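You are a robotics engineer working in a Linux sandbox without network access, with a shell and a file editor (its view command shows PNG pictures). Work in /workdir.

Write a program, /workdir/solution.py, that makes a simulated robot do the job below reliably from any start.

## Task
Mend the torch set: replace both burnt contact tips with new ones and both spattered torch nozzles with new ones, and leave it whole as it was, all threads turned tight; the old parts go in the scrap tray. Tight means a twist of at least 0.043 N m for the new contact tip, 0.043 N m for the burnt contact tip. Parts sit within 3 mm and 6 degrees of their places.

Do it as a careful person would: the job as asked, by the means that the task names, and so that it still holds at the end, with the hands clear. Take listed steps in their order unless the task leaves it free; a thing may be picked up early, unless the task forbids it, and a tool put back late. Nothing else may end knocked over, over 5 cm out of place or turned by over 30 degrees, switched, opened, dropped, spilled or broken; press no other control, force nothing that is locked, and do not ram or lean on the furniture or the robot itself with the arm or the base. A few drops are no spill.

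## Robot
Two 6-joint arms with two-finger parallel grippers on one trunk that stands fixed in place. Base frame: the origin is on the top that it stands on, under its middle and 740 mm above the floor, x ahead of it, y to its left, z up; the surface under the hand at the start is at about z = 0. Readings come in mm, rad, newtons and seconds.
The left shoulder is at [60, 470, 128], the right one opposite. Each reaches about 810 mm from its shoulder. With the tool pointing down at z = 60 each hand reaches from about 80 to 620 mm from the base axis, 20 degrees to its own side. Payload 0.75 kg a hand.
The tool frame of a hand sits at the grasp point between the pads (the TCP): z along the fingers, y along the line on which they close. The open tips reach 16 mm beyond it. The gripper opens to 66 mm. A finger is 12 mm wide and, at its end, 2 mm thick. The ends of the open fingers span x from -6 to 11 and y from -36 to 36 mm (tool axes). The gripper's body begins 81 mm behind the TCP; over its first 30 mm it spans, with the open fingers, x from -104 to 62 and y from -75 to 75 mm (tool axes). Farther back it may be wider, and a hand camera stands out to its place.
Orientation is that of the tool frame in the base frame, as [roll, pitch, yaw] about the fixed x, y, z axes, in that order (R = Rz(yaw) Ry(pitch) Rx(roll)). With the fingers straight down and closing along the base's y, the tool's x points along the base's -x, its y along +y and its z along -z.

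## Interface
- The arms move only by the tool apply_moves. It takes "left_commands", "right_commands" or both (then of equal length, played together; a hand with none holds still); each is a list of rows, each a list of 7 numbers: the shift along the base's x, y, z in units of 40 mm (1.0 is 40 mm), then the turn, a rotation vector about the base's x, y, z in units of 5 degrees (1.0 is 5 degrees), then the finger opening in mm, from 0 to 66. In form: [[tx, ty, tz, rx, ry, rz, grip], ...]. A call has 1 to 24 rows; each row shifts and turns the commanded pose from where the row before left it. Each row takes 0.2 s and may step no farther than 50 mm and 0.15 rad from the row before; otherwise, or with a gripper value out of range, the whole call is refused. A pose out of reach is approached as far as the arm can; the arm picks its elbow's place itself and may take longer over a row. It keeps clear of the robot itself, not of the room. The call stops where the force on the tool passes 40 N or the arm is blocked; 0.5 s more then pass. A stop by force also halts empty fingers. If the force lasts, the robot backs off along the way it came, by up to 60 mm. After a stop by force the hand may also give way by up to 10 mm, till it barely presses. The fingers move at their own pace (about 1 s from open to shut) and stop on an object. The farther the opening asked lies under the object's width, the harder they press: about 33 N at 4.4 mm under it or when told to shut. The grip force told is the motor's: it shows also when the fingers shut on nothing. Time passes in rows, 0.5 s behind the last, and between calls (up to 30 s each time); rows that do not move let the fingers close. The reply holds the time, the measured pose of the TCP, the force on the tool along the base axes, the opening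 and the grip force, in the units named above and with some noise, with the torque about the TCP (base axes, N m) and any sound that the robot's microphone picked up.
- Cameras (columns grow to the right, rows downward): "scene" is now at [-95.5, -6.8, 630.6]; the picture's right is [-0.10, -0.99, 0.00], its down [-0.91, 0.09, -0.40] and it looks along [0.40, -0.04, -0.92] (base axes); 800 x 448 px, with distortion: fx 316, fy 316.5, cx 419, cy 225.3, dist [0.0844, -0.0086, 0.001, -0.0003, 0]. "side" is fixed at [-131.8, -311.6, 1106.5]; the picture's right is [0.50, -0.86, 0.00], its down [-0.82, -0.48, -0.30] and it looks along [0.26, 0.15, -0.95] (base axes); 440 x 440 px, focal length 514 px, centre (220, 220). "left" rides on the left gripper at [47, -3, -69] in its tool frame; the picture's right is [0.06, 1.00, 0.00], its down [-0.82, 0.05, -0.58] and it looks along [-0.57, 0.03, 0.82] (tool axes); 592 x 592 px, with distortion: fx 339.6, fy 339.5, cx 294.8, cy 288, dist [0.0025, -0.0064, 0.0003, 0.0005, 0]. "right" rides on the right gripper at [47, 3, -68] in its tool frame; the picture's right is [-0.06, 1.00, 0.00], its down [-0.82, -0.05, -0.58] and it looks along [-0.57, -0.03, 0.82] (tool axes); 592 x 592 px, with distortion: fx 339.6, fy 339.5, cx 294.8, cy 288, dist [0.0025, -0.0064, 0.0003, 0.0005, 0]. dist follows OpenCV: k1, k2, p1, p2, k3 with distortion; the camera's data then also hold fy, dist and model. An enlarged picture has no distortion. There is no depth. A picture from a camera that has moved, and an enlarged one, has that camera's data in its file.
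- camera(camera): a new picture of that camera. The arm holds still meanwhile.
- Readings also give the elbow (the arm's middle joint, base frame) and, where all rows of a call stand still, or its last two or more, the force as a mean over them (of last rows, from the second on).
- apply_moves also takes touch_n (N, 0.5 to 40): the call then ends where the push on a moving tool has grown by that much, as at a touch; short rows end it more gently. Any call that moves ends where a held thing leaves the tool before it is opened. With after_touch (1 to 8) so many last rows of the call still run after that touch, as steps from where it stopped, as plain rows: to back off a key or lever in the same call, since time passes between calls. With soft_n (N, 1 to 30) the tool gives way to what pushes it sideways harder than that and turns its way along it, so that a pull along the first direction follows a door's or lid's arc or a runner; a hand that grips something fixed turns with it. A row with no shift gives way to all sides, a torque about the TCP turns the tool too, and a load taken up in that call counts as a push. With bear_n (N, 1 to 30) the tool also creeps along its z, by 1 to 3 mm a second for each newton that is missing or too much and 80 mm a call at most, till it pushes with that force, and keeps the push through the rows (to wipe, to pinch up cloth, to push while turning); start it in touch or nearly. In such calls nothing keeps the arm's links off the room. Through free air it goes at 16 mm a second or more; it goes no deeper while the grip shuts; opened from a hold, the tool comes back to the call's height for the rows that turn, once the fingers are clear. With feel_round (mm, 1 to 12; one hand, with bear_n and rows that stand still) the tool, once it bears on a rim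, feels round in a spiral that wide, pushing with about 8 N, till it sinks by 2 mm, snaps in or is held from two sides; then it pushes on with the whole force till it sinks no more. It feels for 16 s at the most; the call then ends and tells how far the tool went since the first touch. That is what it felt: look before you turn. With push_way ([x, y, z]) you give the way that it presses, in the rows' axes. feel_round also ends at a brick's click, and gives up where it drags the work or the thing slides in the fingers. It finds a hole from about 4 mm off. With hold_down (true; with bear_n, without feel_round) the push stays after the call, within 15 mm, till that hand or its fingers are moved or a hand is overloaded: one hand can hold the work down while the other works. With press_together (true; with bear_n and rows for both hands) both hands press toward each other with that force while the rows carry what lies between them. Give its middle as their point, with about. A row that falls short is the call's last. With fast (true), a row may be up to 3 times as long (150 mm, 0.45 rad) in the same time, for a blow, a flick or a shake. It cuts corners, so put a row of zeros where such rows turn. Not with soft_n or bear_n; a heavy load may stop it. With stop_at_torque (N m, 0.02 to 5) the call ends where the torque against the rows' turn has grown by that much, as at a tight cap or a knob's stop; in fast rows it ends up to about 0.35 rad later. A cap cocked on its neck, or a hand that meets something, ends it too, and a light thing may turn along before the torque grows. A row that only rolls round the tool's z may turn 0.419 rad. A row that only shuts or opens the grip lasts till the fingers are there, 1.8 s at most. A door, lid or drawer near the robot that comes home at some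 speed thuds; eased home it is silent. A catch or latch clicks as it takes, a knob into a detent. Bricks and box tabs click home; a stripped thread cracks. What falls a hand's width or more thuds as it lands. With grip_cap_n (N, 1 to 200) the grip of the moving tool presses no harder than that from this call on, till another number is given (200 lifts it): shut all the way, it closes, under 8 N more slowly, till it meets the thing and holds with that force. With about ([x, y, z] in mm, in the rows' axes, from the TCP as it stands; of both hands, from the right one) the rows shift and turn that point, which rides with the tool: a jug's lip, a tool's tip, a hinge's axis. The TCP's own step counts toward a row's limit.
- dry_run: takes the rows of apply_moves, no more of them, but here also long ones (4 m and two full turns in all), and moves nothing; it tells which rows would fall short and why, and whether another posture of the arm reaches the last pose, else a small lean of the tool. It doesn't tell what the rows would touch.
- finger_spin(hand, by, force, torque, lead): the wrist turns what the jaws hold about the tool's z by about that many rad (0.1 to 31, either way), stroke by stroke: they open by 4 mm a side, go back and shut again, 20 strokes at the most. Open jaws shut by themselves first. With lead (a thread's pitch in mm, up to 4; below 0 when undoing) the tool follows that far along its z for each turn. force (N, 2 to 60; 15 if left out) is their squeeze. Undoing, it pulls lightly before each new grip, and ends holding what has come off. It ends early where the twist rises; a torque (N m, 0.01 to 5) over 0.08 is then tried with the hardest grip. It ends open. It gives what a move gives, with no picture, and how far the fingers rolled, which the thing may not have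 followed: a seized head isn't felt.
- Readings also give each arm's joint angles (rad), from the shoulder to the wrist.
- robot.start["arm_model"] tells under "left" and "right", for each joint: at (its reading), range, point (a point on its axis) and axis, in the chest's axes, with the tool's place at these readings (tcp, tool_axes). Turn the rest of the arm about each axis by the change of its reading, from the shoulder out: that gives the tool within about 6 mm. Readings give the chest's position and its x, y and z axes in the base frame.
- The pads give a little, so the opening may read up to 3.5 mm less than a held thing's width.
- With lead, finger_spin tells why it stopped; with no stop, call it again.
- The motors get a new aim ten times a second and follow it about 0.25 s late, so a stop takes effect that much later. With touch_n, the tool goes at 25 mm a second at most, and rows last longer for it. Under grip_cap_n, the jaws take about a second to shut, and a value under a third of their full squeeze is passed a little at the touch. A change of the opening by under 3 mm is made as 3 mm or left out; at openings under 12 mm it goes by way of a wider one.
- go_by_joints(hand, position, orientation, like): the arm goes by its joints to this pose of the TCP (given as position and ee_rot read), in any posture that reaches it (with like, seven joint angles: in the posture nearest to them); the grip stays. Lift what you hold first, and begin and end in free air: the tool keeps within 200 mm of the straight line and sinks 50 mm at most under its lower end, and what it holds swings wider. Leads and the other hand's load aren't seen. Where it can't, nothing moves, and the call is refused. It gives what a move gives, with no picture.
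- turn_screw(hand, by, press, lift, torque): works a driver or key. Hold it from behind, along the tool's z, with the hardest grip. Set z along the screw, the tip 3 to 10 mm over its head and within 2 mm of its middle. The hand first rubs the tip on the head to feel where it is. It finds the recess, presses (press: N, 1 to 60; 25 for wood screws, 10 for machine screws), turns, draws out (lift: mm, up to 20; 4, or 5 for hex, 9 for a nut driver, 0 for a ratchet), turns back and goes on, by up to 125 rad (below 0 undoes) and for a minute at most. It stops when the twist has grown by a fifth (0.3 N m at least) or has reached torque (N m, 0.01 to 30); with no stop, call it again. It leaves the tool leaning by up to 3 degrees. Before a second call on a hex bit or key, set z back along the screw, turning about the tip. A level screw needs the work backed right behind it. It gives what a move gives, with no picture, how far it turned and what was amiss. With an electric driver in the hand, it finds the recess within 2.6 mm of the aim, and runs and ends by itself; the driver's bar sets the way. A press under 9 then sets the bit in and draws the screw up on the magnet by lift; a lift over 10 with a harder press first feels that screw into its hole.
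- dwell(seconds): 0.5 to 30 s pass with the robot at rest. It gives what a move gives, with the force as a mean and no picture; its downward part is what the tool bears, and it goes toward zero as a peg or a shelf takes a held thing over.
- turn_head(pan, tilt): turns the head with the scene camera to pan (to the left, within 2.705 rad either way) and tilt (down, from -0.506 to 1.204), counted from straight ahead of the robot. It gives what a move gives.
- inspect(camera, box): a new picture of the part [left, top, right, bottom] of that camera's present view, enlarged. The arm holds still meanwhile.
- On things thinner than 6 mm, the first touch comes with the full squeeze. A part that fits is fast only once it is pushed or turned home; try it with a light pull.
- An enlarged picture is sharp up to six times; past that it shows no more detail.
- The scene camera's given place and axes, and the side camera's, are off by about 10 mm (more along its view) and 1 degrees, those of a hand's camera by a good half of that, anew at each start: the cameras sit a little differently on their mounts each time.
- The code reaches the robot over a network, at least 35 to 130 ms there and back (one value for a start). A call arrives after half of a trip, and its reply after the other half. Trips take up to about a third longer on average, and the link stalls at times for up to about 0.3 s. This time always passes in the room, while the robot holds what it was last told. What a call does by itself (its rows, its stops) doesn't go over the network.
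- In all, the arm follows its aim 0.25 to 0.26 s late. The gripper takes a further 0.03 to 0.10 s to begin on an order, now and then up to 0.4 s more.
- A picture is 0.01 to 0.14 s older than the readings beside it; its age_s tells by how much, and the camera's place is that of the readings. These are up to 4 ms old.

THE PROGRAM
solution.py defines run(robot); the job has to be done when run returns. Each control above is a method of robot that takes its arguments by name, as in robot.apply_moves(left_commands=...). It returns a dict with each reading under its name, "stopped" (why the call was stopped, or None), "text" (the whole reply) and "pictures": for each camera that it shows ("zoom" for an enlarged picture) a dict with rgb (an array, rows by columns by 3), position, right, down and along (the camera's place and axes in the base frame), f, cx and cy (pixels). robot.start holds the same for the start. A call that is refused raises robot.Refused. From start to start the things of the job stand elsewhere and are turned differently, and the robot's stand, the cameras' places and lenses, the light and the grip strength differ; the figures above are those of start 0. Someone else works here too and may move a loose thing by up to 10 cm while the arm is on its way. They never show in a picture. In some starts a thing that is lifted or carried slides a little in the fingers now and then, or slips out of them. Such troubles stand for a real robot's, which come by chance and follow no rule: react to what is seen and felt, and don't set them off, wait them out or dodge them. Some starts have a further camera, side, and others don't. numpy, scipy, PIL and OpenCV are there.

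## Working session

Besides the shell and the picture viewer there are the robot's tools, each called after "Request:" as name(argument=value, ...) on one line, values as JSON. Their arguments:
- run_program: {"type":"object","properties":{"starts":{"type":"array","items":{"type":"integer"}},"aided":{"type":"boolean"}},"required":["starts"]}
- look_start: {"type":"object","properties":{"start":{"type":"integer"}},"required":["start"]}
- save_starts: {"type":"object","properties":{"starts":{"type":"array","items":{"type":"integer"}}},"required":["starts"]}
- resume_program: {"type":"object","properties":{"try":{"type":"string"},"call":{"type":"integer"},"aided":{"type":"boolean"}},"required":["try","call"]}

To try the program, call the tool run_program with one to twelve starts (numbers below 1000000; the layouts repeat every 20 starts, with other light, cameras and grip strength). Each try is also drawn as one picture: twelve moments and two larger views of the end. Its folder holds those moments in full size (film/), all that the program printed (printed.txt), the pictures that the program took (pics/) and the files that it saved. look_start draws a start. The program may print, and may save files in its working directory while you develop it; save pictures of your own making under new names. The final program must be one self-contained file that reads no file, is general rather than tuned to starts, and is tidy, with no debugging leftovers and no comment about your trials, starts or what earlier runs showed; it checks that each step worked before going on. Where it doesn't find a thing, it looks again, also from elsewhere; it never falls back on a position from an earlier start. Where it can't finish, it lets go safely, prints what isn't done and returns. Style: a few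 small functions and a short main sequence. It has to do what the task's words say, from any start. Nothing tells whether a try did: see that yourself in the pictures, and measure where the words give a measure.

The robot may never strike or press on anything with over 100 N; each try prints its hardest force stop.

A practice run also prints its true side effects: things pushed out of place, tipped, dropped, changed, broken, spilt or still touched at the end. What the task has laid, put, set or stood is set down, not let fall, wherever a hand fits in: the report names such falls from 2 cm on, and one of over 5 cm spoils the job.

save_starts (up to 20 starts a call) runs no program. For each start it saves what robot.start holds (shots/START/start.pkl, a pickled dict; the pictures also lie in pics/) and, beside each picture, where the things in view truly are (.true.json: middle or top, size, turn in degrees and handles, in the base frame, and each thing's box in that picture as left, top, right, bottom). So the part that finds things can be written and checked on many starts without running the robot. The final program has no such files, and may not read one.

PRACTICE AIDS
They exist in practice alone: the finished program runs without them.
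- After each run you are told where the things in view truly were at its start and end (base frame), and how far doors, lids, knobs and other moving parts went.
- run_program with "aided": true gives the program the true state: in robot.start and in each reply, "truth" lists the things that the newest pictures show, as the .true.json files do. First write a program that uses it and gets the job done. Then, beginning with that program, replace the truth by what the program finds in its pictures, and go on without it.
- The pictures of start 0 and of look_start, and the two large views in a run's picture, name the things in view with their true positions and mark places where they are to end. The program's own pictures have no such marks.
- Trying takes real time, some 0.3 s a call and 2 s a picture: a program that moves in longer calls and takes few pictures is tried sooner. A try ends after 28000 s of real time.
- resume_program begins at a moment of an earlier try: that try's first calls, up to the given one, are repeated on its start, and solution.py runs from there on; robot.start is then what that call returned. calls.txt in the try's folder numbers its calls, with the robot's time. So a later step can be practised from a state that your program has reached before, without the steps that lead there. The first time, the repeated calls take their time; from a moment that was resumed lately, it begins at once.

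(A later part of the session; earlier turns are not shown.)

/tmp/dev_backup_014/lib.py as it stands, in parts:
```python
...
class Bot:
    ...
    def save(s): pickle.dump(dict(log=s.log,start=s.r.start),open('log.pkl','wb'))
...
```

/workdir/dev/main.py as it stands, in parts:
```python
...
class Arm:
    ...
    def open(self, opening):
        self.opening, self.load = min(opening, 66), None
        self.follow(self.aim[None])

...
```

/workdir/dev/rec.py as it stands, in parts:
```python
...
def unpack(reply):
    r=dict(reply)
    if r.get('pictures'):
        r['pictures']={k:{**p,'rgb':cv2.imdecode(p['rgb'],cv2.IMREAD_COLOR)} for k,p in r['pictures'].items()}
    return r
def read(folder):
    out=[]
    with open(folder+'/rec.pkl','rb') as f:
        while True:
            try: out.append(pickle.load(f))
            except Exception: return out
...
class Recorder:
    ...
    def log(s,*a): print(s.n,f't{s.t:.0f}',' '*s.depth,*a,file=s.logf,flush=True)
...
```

```bash
cd /workdir/dev; export OMP_NUM_THREADS=1; grep "discard\|> travel left \[ *[0-9.-]* *[0-9.]* *10[0-9]\|survey tray" ../runs/016_start38/log.txt | cut -c1-120 | head -9; python - <<'E'
import rec,numpy as np,cv2,vis
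np.set_printoptions(precision=2,suppress=True,linewidth=200)
C=rec.read('/workdir/runs/016_start28')
print(np.array(C[120][1]['left_commands'])[:6]); print(C[119][0],C[119][2]['left_joint angles'],C[119][1]['like'])
C=rec.read('/workdir/runs/016_start24')
print(np.array(C[700][1]['right_commands'])[:2]); print(C[699][2]['right_joint angles'],C[699][2]['right_position'],C[699][2]['right_contact_force'])
C=rec.read('/workdir/runs/016_start38')
for n in(76,100): print(n,[(t['name'][:9],t['centre']) for t in C[n][2].get('truth',[]) if 'spatt' in t['name']])
ims=[rec.unpack(C[n][2])['pictures']['scene']['rgb'][120:400,130:430] for n in(76,77,100) if C[n][2].get('pictures') and 'scene' in C[n][2]['pictures']]
vis.save(np.hstack(ims))
E
grep "watch\|glide r" ../runs/016_start24/log.txt | tail -22 | head -14 | cut -c1-150
```

```text
12 t6   survey tray [117.7 233.6  -0. ] holder [ 133.8 -284.8   -0. ] leaflet [344.9 -76.    0. ] n[166.2 -22.3  23. ][-
53 t57   survey tray [117.7 233.6  -0. ] holder [ 133.7 -284.8   -0. ] leaflet [344.9 -76.    0. ] n[166.2 -22.3  22.9][
63 t78   > discard 
63 t78    > travel left [179.1 217.  102. ] z [-0.2 -0.5 -0.8] q [-0.7 -0.3  2.5 -0.8  0.9  1.7]
83 t102   survey tray [117.7 233.7  -0. ] holder [ 133.8 -284.9   -0. ] leaflet [344.9 -76.    0. ] n[166.2 -22.3  23. ]
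95 t125   > discard 
95 t125    > travel left [116.4 232.5 101.7] z [-0.3 -0.2 -0.9] q [-1.  -0.4  2.4 -0.4  1.1  1.6]
113 t146   survey tray [117.8 233.4  -0. ] holder [ 133.7 -284.8   -0. ] leaflet [344.9 -77.4   0. ] n[166.2 -22.3  23.1
113 t146   > discard 
[[ 0.01  0.05 -0.03 -0.52 -0.12 -0.04 36.  ]
 [-0.04 -0.03 -0.6  -0.04  0.06 -0.05 36.  ]
 [-0.01 -0.03 -0.61 -0.04  0.01 -0.03 36.  ]
 [-0.01 -0.01 -1.27  0.51  0.07 -0.03 36.  ]
 [-0.01 -0.   -0.61 -0.04  0.01 -0.03 36.  ]
 [ 0.    0.    0.   -0.    0.    0.   36.  ]]
go_by_joints [1.447, 0.824, 0.0, 0.403, 0.117, 1.845, -0.812] [1.449783804521451, 0.8112610175540933, 0.0, 0.4052450058200939, 0.1213517957293912, 1.8382206497055995, -0.8137776932507262]
[[ 0.02 -0.01  1.45  0.93 -0.    0.05  0.  ]
 [-0.01 -0.01  0.52 -0.01  0.01  0.02  0.  ]]
[1.669, 0.089, 0.0, 2.077, -1.604, 0.717, -1.127] [145.4, 2.0, 172.4] [2.0, 1.5, 20.4]
76 [('spattered', [197.0, 65.0, 135.0]), ('spattered', [186.0, 228.0, 34.0])]
100 [('spattered', [118.0, 239.0, 65.0]), ('spattered', [186.0, 228.0, 34.0])]
673 t853    glide r [131.8   3.4 150.6] miss [ 0.3  0.2 22. ] 2.6 dq [ -0. -41.  -3. -13.   2.  -3.] F [3.8, 2.4, 20.1]
675 t853    watch [  0.2  -0.2 182.6] lean [-0.6 -2.5]
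676 t856    glide r [131.8   3.4 150.6] miss [ 0.4  0.2 22. ] 2.7 dq [ -1. -42.  -3. -15.   2.  -1.] F [1.6, -1.1, 20.0]
677 t858    glide r [131.8   3.4 150.6] miss [ 0.4  0.3 22. ] 2.7 dq [ -1. -41.  -3. -15.   2.  -1.] F [2.7, 0.6, 20.5]
678 t860    glide r [131.8   3.4 150.6] miss [ 0.5  0.3 22. ] 2.8 dq [ -1. -41.  -1. -21.   2.   4.] F [3.4, 1.0, 21.6]
679 t862    glide r [131.8   3.4 150.6] miss [ 0.4 -0.  22.1] 2.6 dq [ -0. -42.  -2. -14.   3.  -4.] F [3.2, 6.4, 22.5]
680 t864    glide r [131.8   3.4 150.6] miss [ 0.2 -0.2 22.1] 2.7 dq [ -0. -43.  -1. -15.   2.   1.] F [4.3, 3.6, 20.5]
681 t866    glide r [131.8   3.4 150.6] miss [ 0.2 -0.1 22.2] 2.7 dq [ -1. -44.  -1. -14.  -0.  -0.] F [2.1, 1.7, 21.7]
683 t866    watch [  0.2  -0.3 182.6] lean [-1.9 -4. ]
684 t868    glide r [131.4   3.  151.3] miss [ 1.2  1.  21.7] 2.6 dq [ -4. -40.  -5. -14.  -3.  -4.] F [4.6, 4.8, 21.2]
685 t870    glide r [131.4   3.  151.3] miss [ 0.6  0.3 21.7] 2.8 dq [  2. -38.  -6. -12.  10.   6.] F [2.8, 6.1, 21.3]
686 t872    glide r [131.4   3.  151.3] miss [ 0.7  0.6 21.6] 2.8 dq [ -0. -39.  -3. -21.   5.   5.] F [2.8, 2.5, 20.3]
687 t874    glide r [131.4   3.  151.3] miss [ 0.7  0.6 21.7] 2.6 dq [ -2. -40.  -4. -15.  -1.  -5.] F [3.2, 2.7, 21.4]
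688 t876    glide r [131.4   3.  151.3] miss [ 0.6  0.3 21.7] 2.6 dq [ -1. -41.  -3. -14.   0.  -3.] F [3.7, 3.0, 20.2]
```

```bash
cd /workdir/dev; export OMP_NUM_THREADS=1; python - <<'E'
import rec,glob,re,numpy as np
for f in sorted(glob.glob('/workdir/runs/016_*')):
    L=open(f+'/log.txt').read().split('\n'); C=rec.read(f); out=[]
    for i,l in enumerate(L):
        if '> discard' in l:
            for l2 in L[i:i+8]:
                if ' fit ' in l2:
                    n=int(l2.split()[0]); r=C[n][2]; p=np.array(r['left_position'])
                    t=[t for t in r['truth'] if t['name'][:5] in('spatt','burnt') and np.linalg.norm(np.array(t['centre'])-p)<60]
                    t=max(t,key=lambda t:t['centre'][2]) if t else None
                    out.append(f"{t['name'][0]}{t['centre'][2]-(94 if t['name'][0]=='s' else 80):.0f}/t{t['tilt']}/w{r['left_width']}/f{r['left_gripper_force']:.0f}" if t else '?'); break
    print(f[-2:],' '.join(out[:4]))
E
grep -h "shut w\|STOP\|roll 5\|roll 0\|snap" ../runs/016_start29/log.txt | sed -n '22,48p' | cut -c1-110
```

```text
305 t469    shut w 8.5 f 23.2 p [202.5 -84.6 166.2]
306 t473    roll 5.3 q6 2.56 p [202.2 -84.7 165.5] Tz 0.01 F [-0.5, 1.5, -0.1] w 8.8
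310 t480    shut w 8.8 f 23.7 p [202.1 -85.1 165.7]
311 t483    roll 5.3 q6 2.55 p [202.2 -85.1 165. ] Tz 0.01 F [0.6, 3.5, -0.4] w 8.8
315 t491    shut w 8.8 f 23.0 p [202.  -85.6 165.5]
316 t494    STOP stopped in row 12 (right hand): the torque grew by the amount asked; the commanded pose is no
317 t494    roll 5.3 q6 0.87 p [202.6 -85.2 165. ] Tz 0.07 F [0.8, 0.7, 0.9] w 8.8
318 t496    roll 0.2 q6 1.07 p [202.8 -85.1 165.3] Tz 0.09 F [1.7, -0.4, 1.5] w 8.8
322 t502    shut w 8.8 f 23.1 p [202.1 -85.1 164.9]
323 t503    STOP stopped in row 2 (right hand): the torque grew by the amount asked; the commanded pose is now
324 t504    roll 5.3 q6 -2.66 p [202.1 -85.1 165. ] Tz 0.07 F [1.1, 1.0, -1.0] w 8.8
325 t506    roll 0.2 q6 -2.46 p [202.  -85.2 165. ] Tz 0.06 F [0.6, 0.2, 1.7] w 8.8
348 t537     shut w 8.5 f 33.3 p [130.4 -75.7  20.4]
393 t613    shut w 8.8 f 23.3 p [203.3  65.2 166.8]
394 t617    roll 5.3 q6 2.54 p [202.4  64.8 165.8] Tz 0.02 F [-0.3, 2.5, 0.5] w 8.8
399 t625    shut w 8.8 f 22.7 p [203.2  63.9 166.6]
400 t629    roll 5.3 q6 2.55 p [203.8  64.  165.7] Tz -0.01 F [1.8, -4.3, -4.2] w 8.8
404 t637    shut w 8.5 f 24.1 p [203.2  64.5 166.7]
405 t641    roll 5.3 q6 2.54 p [203.2  64.5 165.8] Tz 0.01 F [0.2, -2.0, -3.0] w 8.8
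409 t648    shut w 8.8 f 23.1 p [203.3  64.5 166.7]
410 t651    STOP stopped in row 11 (left hand): the torque grew by the amount asked; the commanded pose is now
411 t652    roll 5.3 q6 0.80 p [203.2  64.3 166.1] Tz -0.01 F [0.6, 0.3, 0.2] w 8.8
412 t653    roll 0.2 q6 0.99 p [203.2  64.3 166.2] Tz 0.08 F [0.6, 0.4, 0.6] w 8.8
416 t660    shut w 8.8 f 23.3 p [203.2  64.2 166.1]
417 t661    STOP stopped in row 3 (left hand): the torque grew by the amount asked; the commanded pose is now 
418 t662    roll 5.3 q6 -2.59 p [203.2  64.2 166.2] Tz 0.05 F [0.1, 0.3, -0.3] w 8.8
419 t663    roll 0.2 q6 -2.39 p [203.2  64.2 166.3] Tz 0.06 F [0.4, 0.0, -0.7] w 8.8Traceback (most recent call last):
  File "<stdin>", line 8, in <module>
KeyError: 'left_position'
```

```bash
cd /workdir/dev; export OMP_NUM_THREADS=1; python - <<'E'
import rec,glob,re,numpy as np
for f in sorted(glob.glob('/workdir/runs/016_*')):
    L=open(f+'/log.txt').read().split('\n'); C=rec.read(f); out=[]
    for i,l in enumerate(L):
        if '> discard' in l:
            for l2 in L[i:i+8]:
                if ' fit ' in l2:
                    n=int(l2.split()[0]); r={**C[n-1][2],**C[n][2]}; p=np.array(r['left_position'])
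                    t=[t for t in r['truth'] if t['name'][:5] in('spatt','burnt') and np.linalg.norm(np.array(t['centre'])-p)<60]
                    t=max(t,key=lambda t:t['centre'][2]) if t else None
                    out.append(f"{t['name'][0]}{t['centre'][2]-(94 if t['name'][0]=='s' else 80):.0f}/t{t.get('tilt')}/w{r['left_width']}/f{r['left_gripper_force']:.0f}" if t else '?'); break
    print(f[-2:],' '.join(out[:4]))
E
```

```text
23 s2/t3/w23.6/f33 s3/t2/w23.6/f33 b-1/t0/w8.4/f33 b1/t0/w8.6/f33
24 s-1/t3/w24.1/f33 b-1/t0/w8.6/f33
25 s0/t4/w24.0/f33
28 s4/t3/w23.6/f33
29 s7/t5/w24.1/f33 s6/t4/w23.5/f32 b4/t0/w8.5/f33 b0/t0/w8.5/f34
30 
34 s1/t2/w23.6/f34 b4/t1/w8.4/f33
35 s2/t3/w23.5/f33
36 s-1/t2/w24.1/f33
37 s7/t3/w24.2/f33
38 s2/t6/w23.5/f33 s-29/t25/w20.8/f33 s-23/t16/w22.7/f33 s-26/t3/w22.0/f33
39 s5/t4/w23.4/f33
```

```bash
cd /workdir/dev; export OMP_NUM_THREADS=1; python - <<'E'
import rec,numpy as np,cv2,vis
C=rec.read('/workdir/runs/016_start38')
for n in range(93,104):
    r=C[n][2]; print(n,C[n][0],r.get('left_width'),r.get('left_position'),r.get('left_contact_force'),[(t['centre'],t.get('tilt')) for t in r.get('truth',[]) if 'spatt' in t['name']][:1])
C=rec.read('/workdir/runs/016_start23')
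for n in range(484,494):
    r=C[n][2]; print(n,C[n][0],r.get('right_width'),r.get('right_position'),(r.get('stopped') or '')[:40])
E
grep -A12 "^47[89] \|^48[0-9] " ../runs/016_start23/log.txt | grep "plan\|shut\|> " | head -9 | cut -c1-150; grep -A3 "held thing" ../runs/016_start23/log.txt | head -3 | cut -c1-100; grep -B9 "held thing" ../runs/016_start23/log.txt | head -9 | cut -c1-140
```

```text
93 apply_moves 41.0 [196.5, 67.8, 140.7] [-1.2, 1.0, -1.7] [([197.0, 65.0, 135.0], 0)]
94 apply_moves 23.8 [197.1, 66.6, 141.2] [0.3, -2.3, -0.9] [([197.0, 65.0, 135.0], 1)]
95 apply_moves 21.2 [195.6, 67.5, 220.5] [-0.4, 0.5, -1.0] [([197.0, 66.0, 183.0], 1)]
96 apply_moves 21.2 [195.2, 67.5, 232.9] [0.4, -0.6, 0.2] [([196.0, 66.0, 195.0], 1)]
97 apply_moves 20.8 [124.2, 243.3, 230.8] [1.4, -1.6, 0.2] [([121.0, 235.0, 191.0], 25)]
98 go_by_joints 20.8 [124.1, 244.7, 230.1] [0.7, -1.9, 0.9] [([120.0, 236.0, 191.0], 25)]
99 apply_moves 20.8 [121.9, 247.7, 105.0] [1.0, 0.2, -0.6] [([118.0, 239.0, 65.0], 25)]
100 camera None None None [([118.0, 239.0, 65.0], 25)]
101 apply_moves 22.3 [123.6, 237.9, 70.8] [-0.9, 5.8, 32.1] [([119.0, 232.0, 36.0], 20)]
102 apply_moves 23.1 [122.3, 234.7, 69.1] [0.4, 0.2, 4.0] [([119.0, 229.0, 36.0], 18)]
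103 go_by_joints 23.0 [122.3, 234.7, 69.2] [0.0, -0.4, 1.3] [([119.0, 229.0, 36.0], 18)]
484 apply_moves 29.8 [255.4, -471.3, 334.4] 
485 go_by_joints 29.8 [255.4, -471.3, 334.4] 
486 apply_moves 29.8 [255.3, -471.3, 334.5] 
487 camera None None 
488 apply_moves 29.8 [255.3, -471.3, 334.5] 
489 apply_moves 29.8 [255.3, -471.3, 334.6] 
490 apply_moves 29.8 [255.3, -471.3, 334.6] 
491 apply_moves 29.8 [255.3, -471.3, 334.7] 
492 apply_moves 29.8 [255.2, -471.3, 334.7] 
493 apply_moves 29.8 [255.2, -471.3, 334.7] 
482 t772   > search 
482 t772   plan room 0.5 left [78.6  0.7  4.4] toolz [-0.2  0.  -1. ] w 10 o 20 skew 0 cost 0.5
482 t772   plan room 3.2 left [78.6  0.7  4.4] toolz [-0.3  0.  -1. ] w 32 o 42 skew 0 cost 0.8
482 t772   > pick 
483 t778    > travel left [96.6 -1.7 59.6] z [-0.3  0.  -1. ] q [-1.4  0.5  1.4 -0.2  1.3 -1.2]
487 t786    > grab 
493 t795     shut w 30.8 f 32.9 p [83.  -1.2 17.8]
494 t797   > lay_aside 
494 t797    > travel left [  83.3 -114.3   46.7] z [-0.1 -0.2 -1. ] q [-1.5  0.8  1.  -0.2  1.1 -2.5]
375 t605     STOP stopped in row 16 (right hand): the held thing left the tool; the commanded pose i
375 t605     TEXT heard: thud
376 t606     TROUBLE travel the right arm stopped in row 16 (right hand): the held thing left the to
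367 t588    > grab 
369 t592     glide r [  77.2 -141.4   28.6] miss [-0.7  0.7  2.5] 0.3 dq [-0. -5. -3.  5.  6. -2.] F [-0.4, -0.6, -1.6]
370 t593     glide r [  77.2 -141.4   28.6] miss [-0.5  0.5  0.3] 0.1 dq [ 2.  1. -3. -2.  3.  5.] F [0.3, 1.4, -0.7]
371 t595     glide r [  76.6 -141.1   14.2] miss [0.3 0.2 2.9] 0.2 dq [-1. -6. -4.  0. 10.  2.] F [-1.0, -4.2, 11.7]
372 t596     shut w 8.6 f 33.2 p [  76.9 -139.8   17.3]
373 t598     glide r [  76.6 -141.1   44.2] miss [-0.3  1.4 -0.1] 0.5 dq [ 3. -0.  1. -3. -8.  6.] F [0.2, 0.8, 0.7]
373 t598   > put_on 
373 t598    > travel right [208.9 -94.1 174.7] z [-0.6  0.8  0. ] q [0.7 0.3 2.1 1.6 1.6 0.7]
374 t601     glide r [  76.3 -139.7  212.7] miss [-0.   0.6  0.8] 0.5 dq [ 1. -3.  0. -1. -5. -4.] F [0.3, 0.6, -0.6]
```

```bash
cd /workdir/dev; wc -l p*.py; cat p1_shapes.py p2_see.py
```

```text
  181 p1_shapes.py
  189 p2_see.py
  255 p3_arms.py
  248 p4_bench.py
  364 p5_job.py
   13 plot.py
 1250 total
"""Mends the torch set.

The old nozzles are pulled off and the old contact tips unscrewed, and all go into the scrap tray.
Each new part is picked from the table, turned upright, lined up over its neck in the pictures of
the free hand and the head, and then screwed or pushed home from above.

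Poses are 4 x 4 matrices in mm. The torch fixture is the reference for the cameras and the arms.
"""
from collections import namedtuple
from itertools import islice, product

import cv2
import numpy as np
from numpy.linalg import inv, norm
from scipy.ndimage import gaussian_filter1d
from scipy.optimize import least_squares
from scipy.spatial.transform import Rotation


class Trouble(Exception):
    """A step did not work out."""


# ---------------------------------------------------------------- poses

def pose(p=(0, 0, 0), R=np.eye(3)):
    T = np.zeros(np.broadcast_shapes(np.shape(p)[:-1], np.shape(R)[:-2]) + (4, 4))
    T[..., :3, :3], T[..., :3, 3], T[..., 3, 3] = R, p, 1
    return T


def shift(x=0, y=0, z=0):
    return pose((x, y, z))


def twist(v):
    """The pose for a shift v[:3] and a rotation vector v[3:]."""
    v = np.asarray(v, float)
    R = Rotation.from_rotvec(v[..., 3:].reshape(-1, 3)).as_matrix()
    return pose(v[..., :3], R.reshape(v.shape[:-1] + (3, 3)))


def untwist(T):
    return np.r_[T[:3, 3], Rotation.from_matrix(T[:3, :3]).as_rotvec()]


def turn(axis, radians):
    return twist(np.multiply.outer(radians, np.eye(6)[3 + 'xyz'.index(axis)]))


def turned(axis, degrees):
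    return turn(axis, np.radians(degrees))


def moved(T, points):
    return points @ np.swapaxes(T[..., :3, :3], -1, -2) + T[..., None, :3, 3]


def line(start, end, count):
    """count poses on the straight way from start to end, start left out."""
    return start @ twist(np.outer(np.arange(1, count + 1) / count, untwist(inv(start) @ end)))


def apart(a, b):
    return norm(a[..., :3, 3] - b[..., :3, 3], axis=-1)


def angle(a, b):
    cosine = ((a[..., :3, :3] * b[..., :3, :3]).sum((-1, -2)) - 1) / 2
    return np.arccos(np.clip(cosine, -1, 1))


def along(T):
    """The pose with T's place and z axis whose x axis is level."""
    x, y, z = T[:3, 2]
    return pose(T[:3, 3]) @ turn('z', np.arctan2(x, -y)) @ turn('x', np.arccos(np.clip(z, -1, 1)))


def aimed(azimuth, pitch):
    """A tool that points to azimuth, pitch degrees below level, with its camera on top."""
    return turned('z', azimuth) @ turned('y', 90 + pitch) @ turned('z', 180)


# ---------------------------------------------------------------- shapes
# A body, for finding a thing in pictures, is a list of (convex point cloud, tint).
# A solid, for keeping clear of it, is a rounded box: (pose, half sizes, radius).

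TEAL, DARK, BRASS, COPPER, YELLOW, WHITE, OTHER = range(1, 8)


def lathe(*profile):
    a = np.linspace(0, 2 * np.pi, 48, endpoint=False)
    return np.vstack([np.c_[r * np.cos(a), r * np.sin(a), 0 * a + z] for r, z in profile])


def cuboid(low, high, step=16):
    axes = [np.linspace(a, b, int((b - a) / step) + 2) for a, b in zip(low, high)]
    grid = np.stack(np.meshgrid(*axes), -1).reshape(-1, 3)
    return grid[(np.isclose(grid, low) | np.isclose(grid, high)).any(1)]


def placed(T, body):
    return [(moved(T, cloud), tint) for cloud, tint in body]


def block(T, low, high):
    return T @ pose(np.add(low, high) / 2), np.subtract(high, low) / 2, 0


def rod(start, end, radius):
    way = np.subtract(end, start)
    T = along(pose(np.add(start, end) / 2, np.outer(way / norm(way), (0, 0, 1))))
    return T, np.array([0, 0, norm(way) / 2]), radius


def rods(T, table):
    return [rod(*moved(T, np.array(ends)), radius) for *ends, radius in table]


def distance(solid, points):
    T, half, radius = solid
    d = abs((points - T[:3, 3]) @ T[:3, :3]) - half
    return norm(np.maximum(d, 0), axis=-1) + np.minimum(d.max(-1), 0) - radius


def clearance(solids, points, margins=0):
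    """How far each set of points, less their margins, stays from the solids."""
    return np.min([(distance(solid, points) - margins).min(-1) for solid in solids], 0)


def finger(opening, *sections):
    """Points on both fingers from sections (z, lowest x, highest x, inner y, outer y)."""
    return [np.array([(x, side * (opening / 2 + y), z) for z, *ends in sections
                      for x in np.linspace(*ends[:2], 3) for y in ends[2:]]) for side in (-1, 1)]


FINGER_END = (16.3, -1.4, 8.6, -0.1, 1.6)
FINGER_MIDDLE = (-30, -18.2, 17.7, 4.65, 22.2)
FINGER_ROOT = (-55, -27, 30, 5, 30)
FINGER_SECTIONS = [*np.linspace(FINGER_END, FINGER_MIDDLE, 12), *np.linspace(FINGER_MIDDLE, FINGER_ROOT, 4)]
HAND_BLOCKS = [((-27, -75, -110), (30, 75, -81)), ((30, -12, -102), (64, 12, -70)),
               ((-112, -23, -148), (-27, 23, -100)), ((-35, -35, -215), (35, 35, -110))]
HAND_POINTS = np.vstack([cuboid(*corners) for corners in HAND_BLOCKS])

# A part's pose is at its middle with z toward the nose. On a neck, its middle is at the height
# `entry` as it starts to go on, at `loose` when it rests there, and at `home` when it is fast.
# To pick it up, the fingertips pass its axis by `depth`, at one of the `offsets` along it and
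# leaning about it by one of the `rolls`. `new` and `old` are its bodies.
Kind = namedtuple('Kind', 'name length radius entry loose home depth offsets rolls new old')
Part = namedtuple('Part', 'kind body pose')
STUB = lathe((2.9, -16), (3.7, -12.8), (3.7, -8))
BARREL = lathe((5, -8), (5, 10), (3, 16))
SHELL = lathe((12, -30), (12.5, -29.5), (12.5, 13.7), (10.05, 30))
TIP = Kind('contact tip', 32, 5, 157, 153, 149, 4.4, (3,), (0, -10, 10),
           [(STUB, COPPER), (BARREL, COPPER)], [(STUB, COPPER), (BARREL, DARK)])
NOZZLE = Kind('nozzle', 60, 12.5, 195, 147, 135, 9.5, (0, -18, 9), (0, -20, 20), [(SHELL, COPPER)], [(SHELL, DARK)])

TABLE = ((-2000, -2000, -100), (2000, 2000, 0))
PLATE = ((-39, -128.8, 0), (48.7, 128.8, 11))
CLAMP = ((2.5, -19.4, 11), (47.3, 19.4, 39.5))
NECK = [(lathe((11.5, 94.3), (11.5, 105)), DARK), (lathe((8.85, 105), (8.85, 121.8), (7.9, 122.8)), BRASS),
        (lathe((6.7, 122.8), (6.7, 140.5), (6.2, 141)), BRASS)]
NECK_RODS = [((25, 0, 40), (0, 0, 85), 13), ((0, 0, 85), (0, 0, 112), 11.5), ((0, 0, 112), (0, 0, 136), 7)]
TRAY = ((-95, -95, 0), (95, 95, 30))
TRAY_FLOOR = ((-95, -95, 0), (95, 95, 4))
HOLDER = ((-60, -50, 0), (60, 50, 14))
HOLDER_PEGS = [((x, -20, 0), (x, -20, 25), 9) for x in (-30, 30)]
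ROBOT_SOLIDS = [rod((0, 0, -20), (0, 0, 28), 50), rod((-5, 0, 60), (-170, 0, 640), 30),
                *(rod((60, y, 0), (60, y, 110), 68) for y in (-470, 470)),
                *(rod((60, y, -90), (60, y, -80), 130) for y in (-470, 470))]


def part_solid(part):
    return part.pose, np.array([0, 0, part.kind.length / 2 - part.kind.radius / 2]), part.kind.radius


def part_points(part):
    radius, end = part.kind.radius, part.kind.length / 2
    return moved(part.pose, lathe(*((radius, z) for z in np.linspace(-end, end, 5)))[::6])


# ---------------------------------------------------------------- seeing

def stated_pose(picture):
    axes = np.c_[picture['right'], picture['down'], picture['along']]
    return pose(picture['position'], Rotation.from_matrix(axes).as_matrix())


def tint_maps(rgb):
    """For each tint, how much each pixel belongs to it (0 to 1). The green mat sets the white balance."""
    r, g, b = np.moveaxis(cv2.GaussianBlur(rgb, (0, 0), 0.8), 2, 0)
    light = r + g + b + 30
    red, blue = (r - g) / light, (b - g) / light
    mat = (red < -0.025) & (blue < -0.02) & (light > 200)
    if mat.mean() > 0.1:
        red, blue = red - np.median(red[mat]) - 0.045, blue - np.median(blue[mat]) - 0.04
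    scores = {TEAL: np.minimum(blue - red - 0.032, light / 2000 - 0.04) / 0.025,
              DARK: np.log(215 / light) / 0.4,
              BRASS: (red - blue - 0.065) / 0.035,
              COPPER: np.minimum(red - 0.025, red + blue + 0.04) / 0.02,
              YELLOW: np.minimum(-blue - 0.1, -red - blue - 0.045) / 0.02,
              WHITE: np.minimum(red + 0.025, light / 5000 - 0.075) / 0.012}
    return {tint: 0.5 + 0.5 * np.tanh(score) for tint, score in scores.items()}


def sample(image, uv):
    uv = np.clip(uv, -1e4, 1e4).astype(np.float32)
    return cv2.remap(image, uv[..., 0], uv[..., 1], cv2.INTER_LINEAR)


class View:
    """An undistorted picture from the camera pose T. cover holds convex clouds that hide what is behind them."""

    def __init__(self, picture, T, cover=()):
        self.T, self.cover = T, list(cover)
        self.f = np.array([picture['f'], picture.get('fy', picture['f'])])
        self.centre = np.array([picture['cx'], picture['cy']])
        self.rgb = np.asarray(picture['rgb'], np.float32)
        if 'dist' in picture:
            lens = np.vstack([np.c_[np.diag(self.f), self.centre], (0, 0, 1)])
            self.rgb = cv2.undistort(self.rgb, lens, np.array(picture['dist'], float))
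        self.tints = tint_maps(self.rgb)

    def project(self, points):
        q = (points - self.T[:3, 3]) @ self.T[:3, :3]
        return q[..., :2] / np.maximum(q[..., 2:], 1) * self.f + self.centre

    def depth(self, points):
        return (points - self.T[:3, 3]) @ self.T[:3, 2]

    def on_table(self, uv):
        way = np.c_[(uv - self.centre) / self.f, np.ones(len(uv))] @ self.T[:3, :3].T
        return self.T[:3, 3] - way * self.T[2, 3] / np.minimum(way[:, 2:], -0.05)

    def paint(self, body):
        """A picture of the body's tints and the cover, and the corners of each piece's outline."""
        label, rims = np.zeros(self.rgb.shape[:2], np.uint8), []
        front = np.mean([self.depth(cloud).mean() for cloud, _ in body]) if body else np.inf
        for cloud, tint in body + [(cloud[self.depth(cloud) < front], OTHER) for cloud in self.cover]:
            cloud = cloud[self.depth(cloud) > 8]
            if len(cloud) > 2:
                rim = cloud[cv2.convexHull(self.project(cloud).astype(np.float32), returnPoints=False)[:, 0]]
                cv2.fillConvexPoly(label, np.int32(self.project(rim) * 16), tint, shift=4)
                rims.append((rim, tint))
        return label, rims


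def outline(view, body, T, spacing=4):
    """Points (in the body's frame) on the visible outline of a body at T, their picture normals and tints."""
    label, rims = view.paint(placed(T, body))
    found = [np.zeros((0, 6))]
    for rim, tint in rims:
        if tint != OTHER:
            ahead = np.roll(rim, -1, 0)
            edge = view.project(ahead) - view.project(rim)
            length = norm(edge, axis=1)
            end = np.cumsum(length)
            walked = np.arange(spacing / 2, end[-1], spacing)
            k = np.searchsorted(end, walked)
            back = ((end[k] - walked) / length[k])[:, None]
            normals = edge[k, ::-1] * (1, -1) / length[k, None]
            found.append(np.c_[rim[k] * back + ahead[k] * (1 - back), normals, 0 * k + tint])
    found = np.vstack(found)
    uv = view.project(found[:, :3])
    shown = ((uv > 6) & (uv < np.array(label.shape[::-1]) - 7)).all(1)
    found, uv = found[shown], uv[shown]
    inner, outer = (label[tuple(np.int32(uv + d * found[:, 3:5] + 0.5).T[::-1])] for d in (-2.5, 2.5))
    found = found[(inner == found[:, 5]) & (outer != inner) & (outer != OTHER)]
    return moved(inv(T), found[:, :3]), found[:, 3:5], found[:, 5].astype(int)


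def tint_at(maps, uv, tints):
    values = np.zeros(uv.shape[:2], np.float32)
    for tint in np.unique(tints):
        values[tints == tint] = sample(maps[tint], uv[tints == tint])
    return values


def search(view, body, T, sigma):
    """A coarse twist of T that lays the body's outline on the picture, by sampling ever more narrowly."""
    rng, mean, spread = np.random.default_rng(0), np.zeros(6), 1.5 * np.diag(sigma) ** 2
    for _ in range(7):
        points, normals, tints = outline(view, body, T @ twist(mean), 7)
        if len(points) < 8:
            break
        trials = rng.multivariate_normal(mean, spread, 500)
        uv = np.swapaxes(view.project(moved(T @ twist(trials), points)), 0, 1)
        blur = float(np.clip(0.35 * np.median(uv.std(1)), 1.5, 12))
        soft = {tint: cv2.GaussianBlur(view.tints[tint], (0, 0), blur) for tint in np.unique(tints)}
        step = normals[:, None] * blur
        score = (tint_at(soft, uv - step, tints) - tint_at(soft, uv + step, tints)).mean(0)
        best = trials[np.argsort(0.002 * ((trials / sigma) ** 2).sum(1) - score)[:20]]
        mean, spread = best.mean(0), 0.85 * np.cov(best.T) + 0.15 * spread
    return mean


def edges(view, uv, normals, tints, reach):
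    """How many pixels along each normal the tint ends, and how clearly (0 to 1)."""
    t = np.arange(-reach - 4, reach + 4.1, 0.5)
    lines = uv[:, None] + t[:, None] * normals[:, None]
    drop = -9 * gaussian_filter1d(tint_at(view.tints, lines, tints), 3, axis=1, order=1)
    k = (drop * np.exp(-0.5 * (t / reach) ** 2))[:, 8:-8].argmax(1) + 8
    contrast = norm(gaussian_filter1d(sample(view.rgb, lines), 2, axis=1, order=1), axis=2)
    weight = contrast ** 3 * np.exp(-0.5 * ((t - t[k, None]) / 2) ** 2) + 1e-9
    return weight @ t / weight.sum(1), np.clip(2 * drop[np.arange(len(k)), k] - 0.3, 0, 1)


def fit(views, body, T, sigma, coarse=True):
    """The pose near T (sigma: mm and degrees, in T's axes) at which the body's outline fits the views,
    and the share of the outline that was found there."""
    sigma = np.r_[sigma[:3], np.radians(sigma[3:])] + 1e-4
    v = search(views[0], body, T, sigma) if coarse else np.zeros(6)
    for reach in (14, 10, 7, 5, 3, 3):
        rows = [np.zeros((0, 8))]
        for view in views:
            points, normals, tints = outline(view, body, T @ twist(v))
            if len(points):
                uv = view.project(moved(T @ twist(v + np.vstack([np.zeros(6), np.diag(sigma) / 100])), points))
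                slopes = 100 * ((uv[1:] - uv[0]) * normals).sum(2).T
                rows.append(np.column_stack([slopes, *edges(view, uv[0], normals, tints, reach)]))
        rows = np.vstack(rows)
        if len(rows) < 20:
            return T, 0
        slopes, miss, strength, step = rows[:, :6], rows[:, 6], rows[:, 7], np.zeros(6)
        for scale in reach * np.array([1, 0.6, 0.4, 0.3, 0.3]):
            weighted = slopes.T * strength / (scale + (miss - slopes @ step) ** 2 / scale) ** 2
            step = np.linalg.solve(weighted @ slopes + np.eye(6), weighted @ miss - v / sigma)
        v = v + step * sigma
    return T @ twist(v), np.mean((strength > 0.3) & (abs(miss - slopes @ step) < 1.5))


def fit_either_way(views, body, T, sigma, axis='y'):
    return max((fit(views, body, T @ turned(axis, angle), sigma) for angle in (0, 180)), key=lambda found: found[1])


def patches(view, tint, size, height, least):
    """Level poses (x lengthwise) of rectangles of one tint at a height over the table, the clearest first."""
    cell = max(1.5, size[1] / 20)
    grid = np.stack(np.meshgrid(np.arange(-120, 520, cell), np.arange(-560, 560, cell), [height]), -1)[:, :, 0]
    plan = sample(view.tints[tint] * (view.paint([])[0] == 0), view.project(grid))
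    half, border = np.array(size) / 2, max(4, size[1] / 6)
    span = np.arange(-(count := int((norm(half) + border) / cell)), count + 1) * cell
    offsets = np.stack(np.meshgrid(span, span), -1)
    headings, scores = range(0, 180, 10), []
    for heading in headings:
        beyond = (abs(offsets @ turned('z', heading)[:2, :2]) - half).max(-1)
        inside, around = beyond < 0, (beyond >= 0) & (beyond < border)
        scores.append(cv2.filter2D(plan, -1, np.float32(inside / inside.sum() - 0.8 * around / around.sum())))
    best, which = np.max(scores, 0), np.argmax(scores, 0)
    while best.max() > least:
        peak = np.unravel_index(best.argmax(), best.shape)
        T = pose(grid[peak]) @ turned('z', headings[which[peak]])
        yield T
        best[(abs((grid - grid[peak]) @ T[:3, :2]) < 1.7 * half).all(-1)] = 0


def find_leaflet(view):
    """The pose of the leaflet's foot (x away from the robot) and the half width that it may span, or None."""
    count, label, stats, _ = cv2.connectedComponentsWithStats(np.uint8(view.tints[WHITE] > 0.5))
    feet = []
    for k in np.flatnonzero(stats[1:, cv2.CC_STAT_AREA] > 300) + 1:
        rim = view.on_table(cv2.convexHull(np.argwhere(label == k)[:, ::-1].astype(np.int32))[:, 0])
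        rim = cv2.approxPolyDP(rim[:, :2].astype(np.float32), 8, True)[:, 0]
        for a, b in zip(rim, np.roll(rim, -1, 0)):
            middle, (dx, dy) = (a + b) / 2, (b - a) * np.sign(b[1] - a[1])
            if abs(dy) > 200 and abs(dx) < dy and 150 < middle[0] < 600 and abs(middle[1]) < 450:
                feet.append((shift(*middle) @ turn('z', np.arctan2(-dx, dy)), max(215, 425 - norm(b - a) / 2)))
    return min(feet, key=lambda foot: foot[0][0, 3], default=None)
```

```bash
cd /workdir/dev; cat p3_arms.py
```

```text
# ---------------------------------------------------------------- moving

UPPER_ARM, FOREARM, HAND, KINK = 305.85, 300, 199.7, 0.1959
LOWEST_JOINTS = np.array([-2.9, -1.7, 0.3, -2.85, 0.35, -2.85])
HIGHEST_JOINTS = np.array([2.9, 1.15, 3.0, 2.85, 2.15, 2.85])
ERROR_SIGMA = np.array([0.015, 0.006, 0.006, 0.035, 0.035, 0.035, 10, 10, 10])
TRAVEL_HEIGHT = 195
BACK_OFF = shift(z=-45)


def reach(q):
    """How far the wrist stands out from the shoulder."""
    return UPPER_ARM * np.sin(q[..., 1] + KINK) + FOREARM * np.sin(q[..., 1] + q[..., 2])


def in_range(q):
    return ((q >= LOWEST_JOINTS) & (q <= HIGHEST_JOINTS)).all(-1) & (reach(q) > 70)


class Rig:
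    """The robot with its latest readings."""

    def __init__(self, robot):
        self.robot, self.readings = robot, dict(robot.start)

    def call(self, name, **arguments):
        try:
            reply = getattr(self.robot, name)(**arguments)
        except self.robot.Refused as reason:
            raise Trouble(f'{name} was refused: {reason}')
        self.readings.update(reply)
        return reply

    def picture(self, camera, eye=None, focus=None):
        """A whole picture, or an enlarged one that shows the points focus to the camera at eye."""
        if focus is None:
            return self.call('camera', camera=camera)['pictures'][camera]
        lens = self.robot.start['pictures'][camera]
        size, seen = np.array(lens['rgb'].shape[1::-1]), moved(inv(eye), focus)
        uv = seen[:, :2] / seen[:, 2:] * lens['f'] + (lens['cx'], lens['cy'])
        half = size / 2 * np.clip((np.ptp(uv, axis=0) / size).max(), 1 / 6, 1)
        middle = np.clip((uv.min(0) + uv.max(0)) / 2, half, size - half)
        box = [int(edge) for edge in (*(middle - half), *(middle + half))]
        return self.call('inspect', camera=camera, box=box)['pictures']['zoom']


class Arm:
    """One arm. Its true pose follows from its readings, joint offsets and a shift (error), which are
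    fitted to sightings of the fixture. aim is the commanded posture, load the part in its fingers."""

    def __init__(self, rig, side):
        self.rig, self.side, self.sign = rig, side, 1 if side == 'right' else -1
        self.shoulder = shift(60, -470 * self.sign, 128)
        self.error, self.sightings, self.extra_slack = np.zeros(9), [], np.zeros((2, 6))
        self.aim, self.opening, self.load, self.mount = self.q, 66, None, None

    def chain(self, q):
        """Poses of the elbow, the wrist and the tool for joint angles."""
        q = np.moveaxis(q, -1, 0)
        elbow = self.shoulder @ turn('z', q[0]) @ turn('y', q[1] + KINK) @ shift(z=UPPER_ARM)
        wrist = elbow @ turn('y', q[2] - KINK - np.pi / 2) @ shift(x=FOREARM)
        tool = wrist @ turn('x', q[3]) @ turn('y', q[4]) @ turn('x', q[5]) @ turned('y', 90) @ shift(z=HAND)
        return elbow, wrist, tool

    def solve(self, T):
        """Joint angles for tool poses; out of reach, they lie outside their range."""
        x, y, z = np.moveaxis((inv(self.shoulder) @ T @ shift(z=-HAND))[..., :3, 3], -1, 0)
        span, rise = np.sqrt(x * x + y * y + z * z), np.arctan2(z, np.hypot(x, y))
        upper, fore = (np.arccos(np.clip((a * a + span * span - b * b) / (2 * a * span), -1, 1))
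                       for a, b in ((UPPER_ARM, FOREARM), (FOREARM, UPPER_ARM)))
        yaw = np.arctan2(y, x)
        W = turn('y', rise - fore) @ turn('z', -yaw) @ T @ turned('y', -90)
        return np.stack([yaw, np.pi / 2 - rise - upper - KINK, upper + fore + KINK,
                         np.arctan2(W[..., 1, 0], -W[..., 2, 0]), np.arccos(np.clip(W[..., 0, 0], -1, 1)),
                         np.arctan2(W[..., 0, 1], W[..., 0, 2])], -1)

    def joints(self, T):
        return self.solve(pose(-self.error[6:]) @ T) - self.error[:6]

    def links(self, q):
        return [pose(self.error[6:]) @ T for T in self.chain(q + self.error[:6])]

    def reading(self, name):
        return self.rig.readings[f'{self.side}_{name}']

    @property
    def q(self):
        return self.solve(pose(self.reading('position'), Rotation.from_euler('xyz', self.reading('ee_rot')).as_matrix()))

    @property
    def pose(self):
        return self.links(self.q)[2]

    def learn(self, true_pose):
        """Refits the error to all sightings; the newest counts most."""
        self.sightings.append((self.q, true_pose))
        weights = [0.8] * (len(self.sightings) - 1) + [3]

        def misfit(x):
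            self.error = x * ERROR_SIGMA
            return np.concatenate([x] + [untwist(inv(T) @ self.links(q)[2]) * (1, 1, 1, 150, 150, 150) * weight
                                         for (q, T), weight in zip(self.sightings, weights)])
        misfit(least_squares(misfit, self.error / ERROR_SIGMA).x)

    def solids(self):
        elbow, wrist, tool = self.links(self.q)
        ends = [T[:3, 3] for T in (self.shoulder, elbow, wrist)]
        blocks = HAND_BLOCKS + [((-15, -50, -81), (20, 50, 16))]
        return [rod(*ends[:2], 45), rod(*ends[1:], 40), *(block(tool, *corners) for corners in blocks)]

    def cover(self):
        """Convex clouds round the fingers, the hand and the links."""
        elbow, wrist, tool = self.links(self.q)
        grown = np.add(FINGER_SECTIONS, (0.5, -1.5, 1.5, -0.3, 1.5))
        hand = finger(self.reading('width'), *grown) + [cuboid(*corners) for corners in HAND_BLOCKS]
        return [moved(tool, cloud) for cloud in hand] + [moved(wrist, cuboid((-FOREARM, -35, -35), (35, 35, 35), 70)),
                                                         moved(elbow, cuboid((-40, -40, -UPPER_ARM), (40, 40, 40), 80))]

    def view(self, focus=None, cover=()):
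        eye = self.pose @ self.mount
        return View(self.rig.picture(self.side, eye, focus), eye, self.cover()[:2] + list(cover))

    def room(self, q, solids, opening, load=None):
        """For each posture, the clearance that is left over the margins; far below zero if it is out of range."""
        elbow, wrist, tool = self.links(q)
        groups = [(moved(tool, np.vstack(finger(opening, *FINGER_SECTIONS))), 0), (moved(tool, HAND_POINTS), 6),
                  (moved(wrist, np.outer(np.linspace(-FOREARM, 0, 12), (1, 0, 0))), 45)]
        if load:
            groups.append((moved(tool, part_points(load)), 0))
        margins = np.concatenate([np.full(points.shape[-2], margin) for points, margin in groups])
        room = clearance(solids, np.concatenate([points for points, _ in groups], -2), margins)
        return np.where(in_range(q), room, -1000)

    def rate(self, goals, solids, opening, close=True):
        """For each goal, the room there up to what is enough, less a little for strained postures.
        Goals close to things are rated with the ways in from above and along the fingers."""
        poses = [shift(z=z) @ goals for z in (4, 30, 60)] + [shift(z=4) @ goals @ BACK_OFF] if close else [goals]
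        q, enough = self.joints(np.stack(poses, -3)), 4.5 if close else 25
        able = in_range(q).all(-1) & (np.ptp(q, axis=-2) < 1.2).all(-1)
        strain = (((2 * q - LOWEST_JOINTS - HIGHEST_JOINTS) / (HIGHEST_JOINTS - LOWEST_JOINTS)) ** 6).max((-1, -2))
        room = np.full(able.shape, -1000.)
        if able.any():
            room[able] = np.minimum(self.room(q[able], solids, opening).min(-1), enough) - strain[able]
        return room

    def follow(self, aims, **options):
        """Sends postures as rows and returns why they were stopped, if they were."""
        for first in range(0, len(aims), 24):
            T = self.chain(np.vstack([self.aim, aims[first:first + 24]]))[2]
            turns = Rotation.from_matrix(T[1:, :3, :3] @ inv(T[:-1, :3, :3])).as_rotvec(degrees=True)
            rows = np.c_[np.diff(T[:, :3, 3], axis=0) / 40, turns / 5, np.full(len(turns), self.opening)]
            stopped = self.rig.call('apply_moves', **{f'{self.side}_commands': rows.tolist()}, **options)['stopped']
            self.aim = aims[first:first + 24][-1]
            if stopped or 'bear_n' in options:
                self.command(self.q + self.slack(self.q).mean(0))
                return stopped

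    def command(self, aim):
        """Sets the commanded posture outright. Rows are relative, and a stop leaves their origin unknown."""
        self.aim, T = aim, self.chain(aim)[2]
        like = np.insert(aim * (self.sign, 1, 1, self.sign, 1, self.sign), 2, 0)
        self.rig.call('go_by_joints', hand=self.side, position=T[:3, 3].tolist(), like=like.tolist(),
                      orientation=Rotation.from_matrix(T[:3, :3]).as_euler('xyz').tolist())

    def run(self, aims):
        if stopped := self.follow(aims):
            raise Trouble(f'the {self.side} arm {stopped}')
        if self.load and self.reading('width') < 4:
            raise Trouble(f'the {self.load.kind.name} has slipped out of the {self.side} hand')

    def slack(self, q):
        """How far friction and weight leave each joint off its aim while it moves down (row 0) or up (row 1)."""
        _, wrist, tool = self.chain(q)
        sag = np.cross(tool[:3, 2], (0, 0, 1)) @ (wrist @ turn('x', q[3]))[:3, :2] * (7, 4)
        middle = np.r_[0, 2 - 0.0575 * reach(q), -6.5, sag, 0]
        friction = np.r_[3.5, 6 + 0.0375 * reach(q), 7.5, 3.8, 3.3, 3.6]
        return (middle + np.outer((-1, 1), friction)) / 1000 + self.extra_slack

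    def glide(self, goal, step=15):
        """Moves straight to goal, leading each joint by its slack, and rests in the middle of the slack."""
        here = self.pose
        path = self.joints(line(here, goal, int(max(apart(here, goal) / step, angle(here, goal) / 0.08)) + 1))
        ways = np.sign(np.diff(np.vstack([self.q, path]), axis=0)) * (abs(path - self.q).max(0) > 0.001)
        low, high = self.slack(path[-1])
        aims = path + (low + high) / 2 + ways * (high - low) / 2
        self.run(np.vstack([aims, aims[-1], aims[-1], path[-1] + (low + high) / 2]))
        return np.array([ways[-1] < 0, ways[-1] > 0])

    def settle(self, goal, tolerance, step=15):
        """Glides to goal in free air until it is there, and learns the slack on the way."""
        for _ in range(6):
            used = self.glide(goal, step)
            miss = np.clip(self.joints(goal) - self.q, -0.012, 0.012)
            self.extra_slack = np.clip(self.extra_slack + 0.35 * used * miss, -0.018, 0.018)
            if apart(self.pose, goal) < tolerance and angle(self.pose, goal) < 0.02 * tolerance:
                return

    def roll(self, radians, step=0.4, **options):
        """Turns the last joint alone."""
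        count = int(abs(radians) / step) + 1
        return self.follow(self.aim + np.outer(np.arange(1, count + 1) / count, (0, 0, 0, 0, 0, radians)), **options)

    def open(self, opening):
        self.opening, self.load = min(opening, 66), None
        self.follow(self.aim[None])

    def shut(self, width, force=200):
        """Shuts the fingers on a thing that should be about width wide."""
        self.opening = 0
        self.follow(self.aim[None], grip_cap_n=force)
        if not self.holds(width):
            raise Trouble(f"the {self.side} hand shut to {self.reading('width')} mm instead of {width}")

    def holds(self, width):
        return width - 4 < self.reading('width') < width + 1.5

    def overhead(self, T, solids):
        """The pose straight over T at which all hangs above the fixture, or the highest free one on the way."""
        points = np.vstack([HAND_POINTS, (0, 0, 16), *([part_points(self.load)] if self.load else [])])
        lifts = pose(np.outer(np.linspace(0, max(0, TRAVEL_HEIGHT - moved(T, points)[:, 2].min()), 11), (0, 0, 1)))
        q = self.joints(lifts @ T)
        room = self.room(q, solids, max(self.opening, self.reading('width')))
        free = (room[1:] > min(room[0], 3) - 1) & (abs(np.diff(q, axis=0)) < 0.5).all(1)
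        return lifts[np.cumprod(free).sum()] @ T

    def spaced(self, *postures):
        """Postures a row apart on the straight ways between the given ones."""
        legs = []
        for a, b in zip(postures, postures[1:]):
            T = self.chain(np.linspace(a, b, 21))[2]
            count = 20 * max(apart(T[1:], T[:-1]).max() / 40, angle(T[1:], T[:-1]).max() / 0.14)
            legs.append(np.linspace(a, b, int(count) + 2)[1:])
        return np.vstack(legs)

    def route(self, goal, solids):
        """A free way in joint space to the posture goal: straight, or by way of another posture."""
        def room(q):
            return self.room(q, solids, max(self.opening, self.reading('width')), self.load).min()
        needed, rng = min(20, room(goal) - 1, max(room(self.q), -5) - 1), np.random.default_rng(0)
        for spread in np.linspace(0, 1, 150):
            via = np.clip((self.q + goal) / 2 + spread * rng.normal(size=6), LOWEST_JOINTS, HIGHEST_JOINTS)
            if room(via) >= needed and room(self.spaced(self.q, via, goal)[1:]) >= needed:
                return self.spaced(self.aim, via, goal)
        raise Trouble(f'the {self.side} arm finds no free way')

    def travel(self, goal, solids):
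        """Goes up, across and down to goal."""
        up, over = self.overhead(self.pose, solids), self.overhead(goal, solids)
        if apart(up, self.pose) > 5:
            self.glide(up, 25)
        self.run(self.route(self.joints(over), solids))
        self.command(self.aim)
        self.glide(goal, 25)
```

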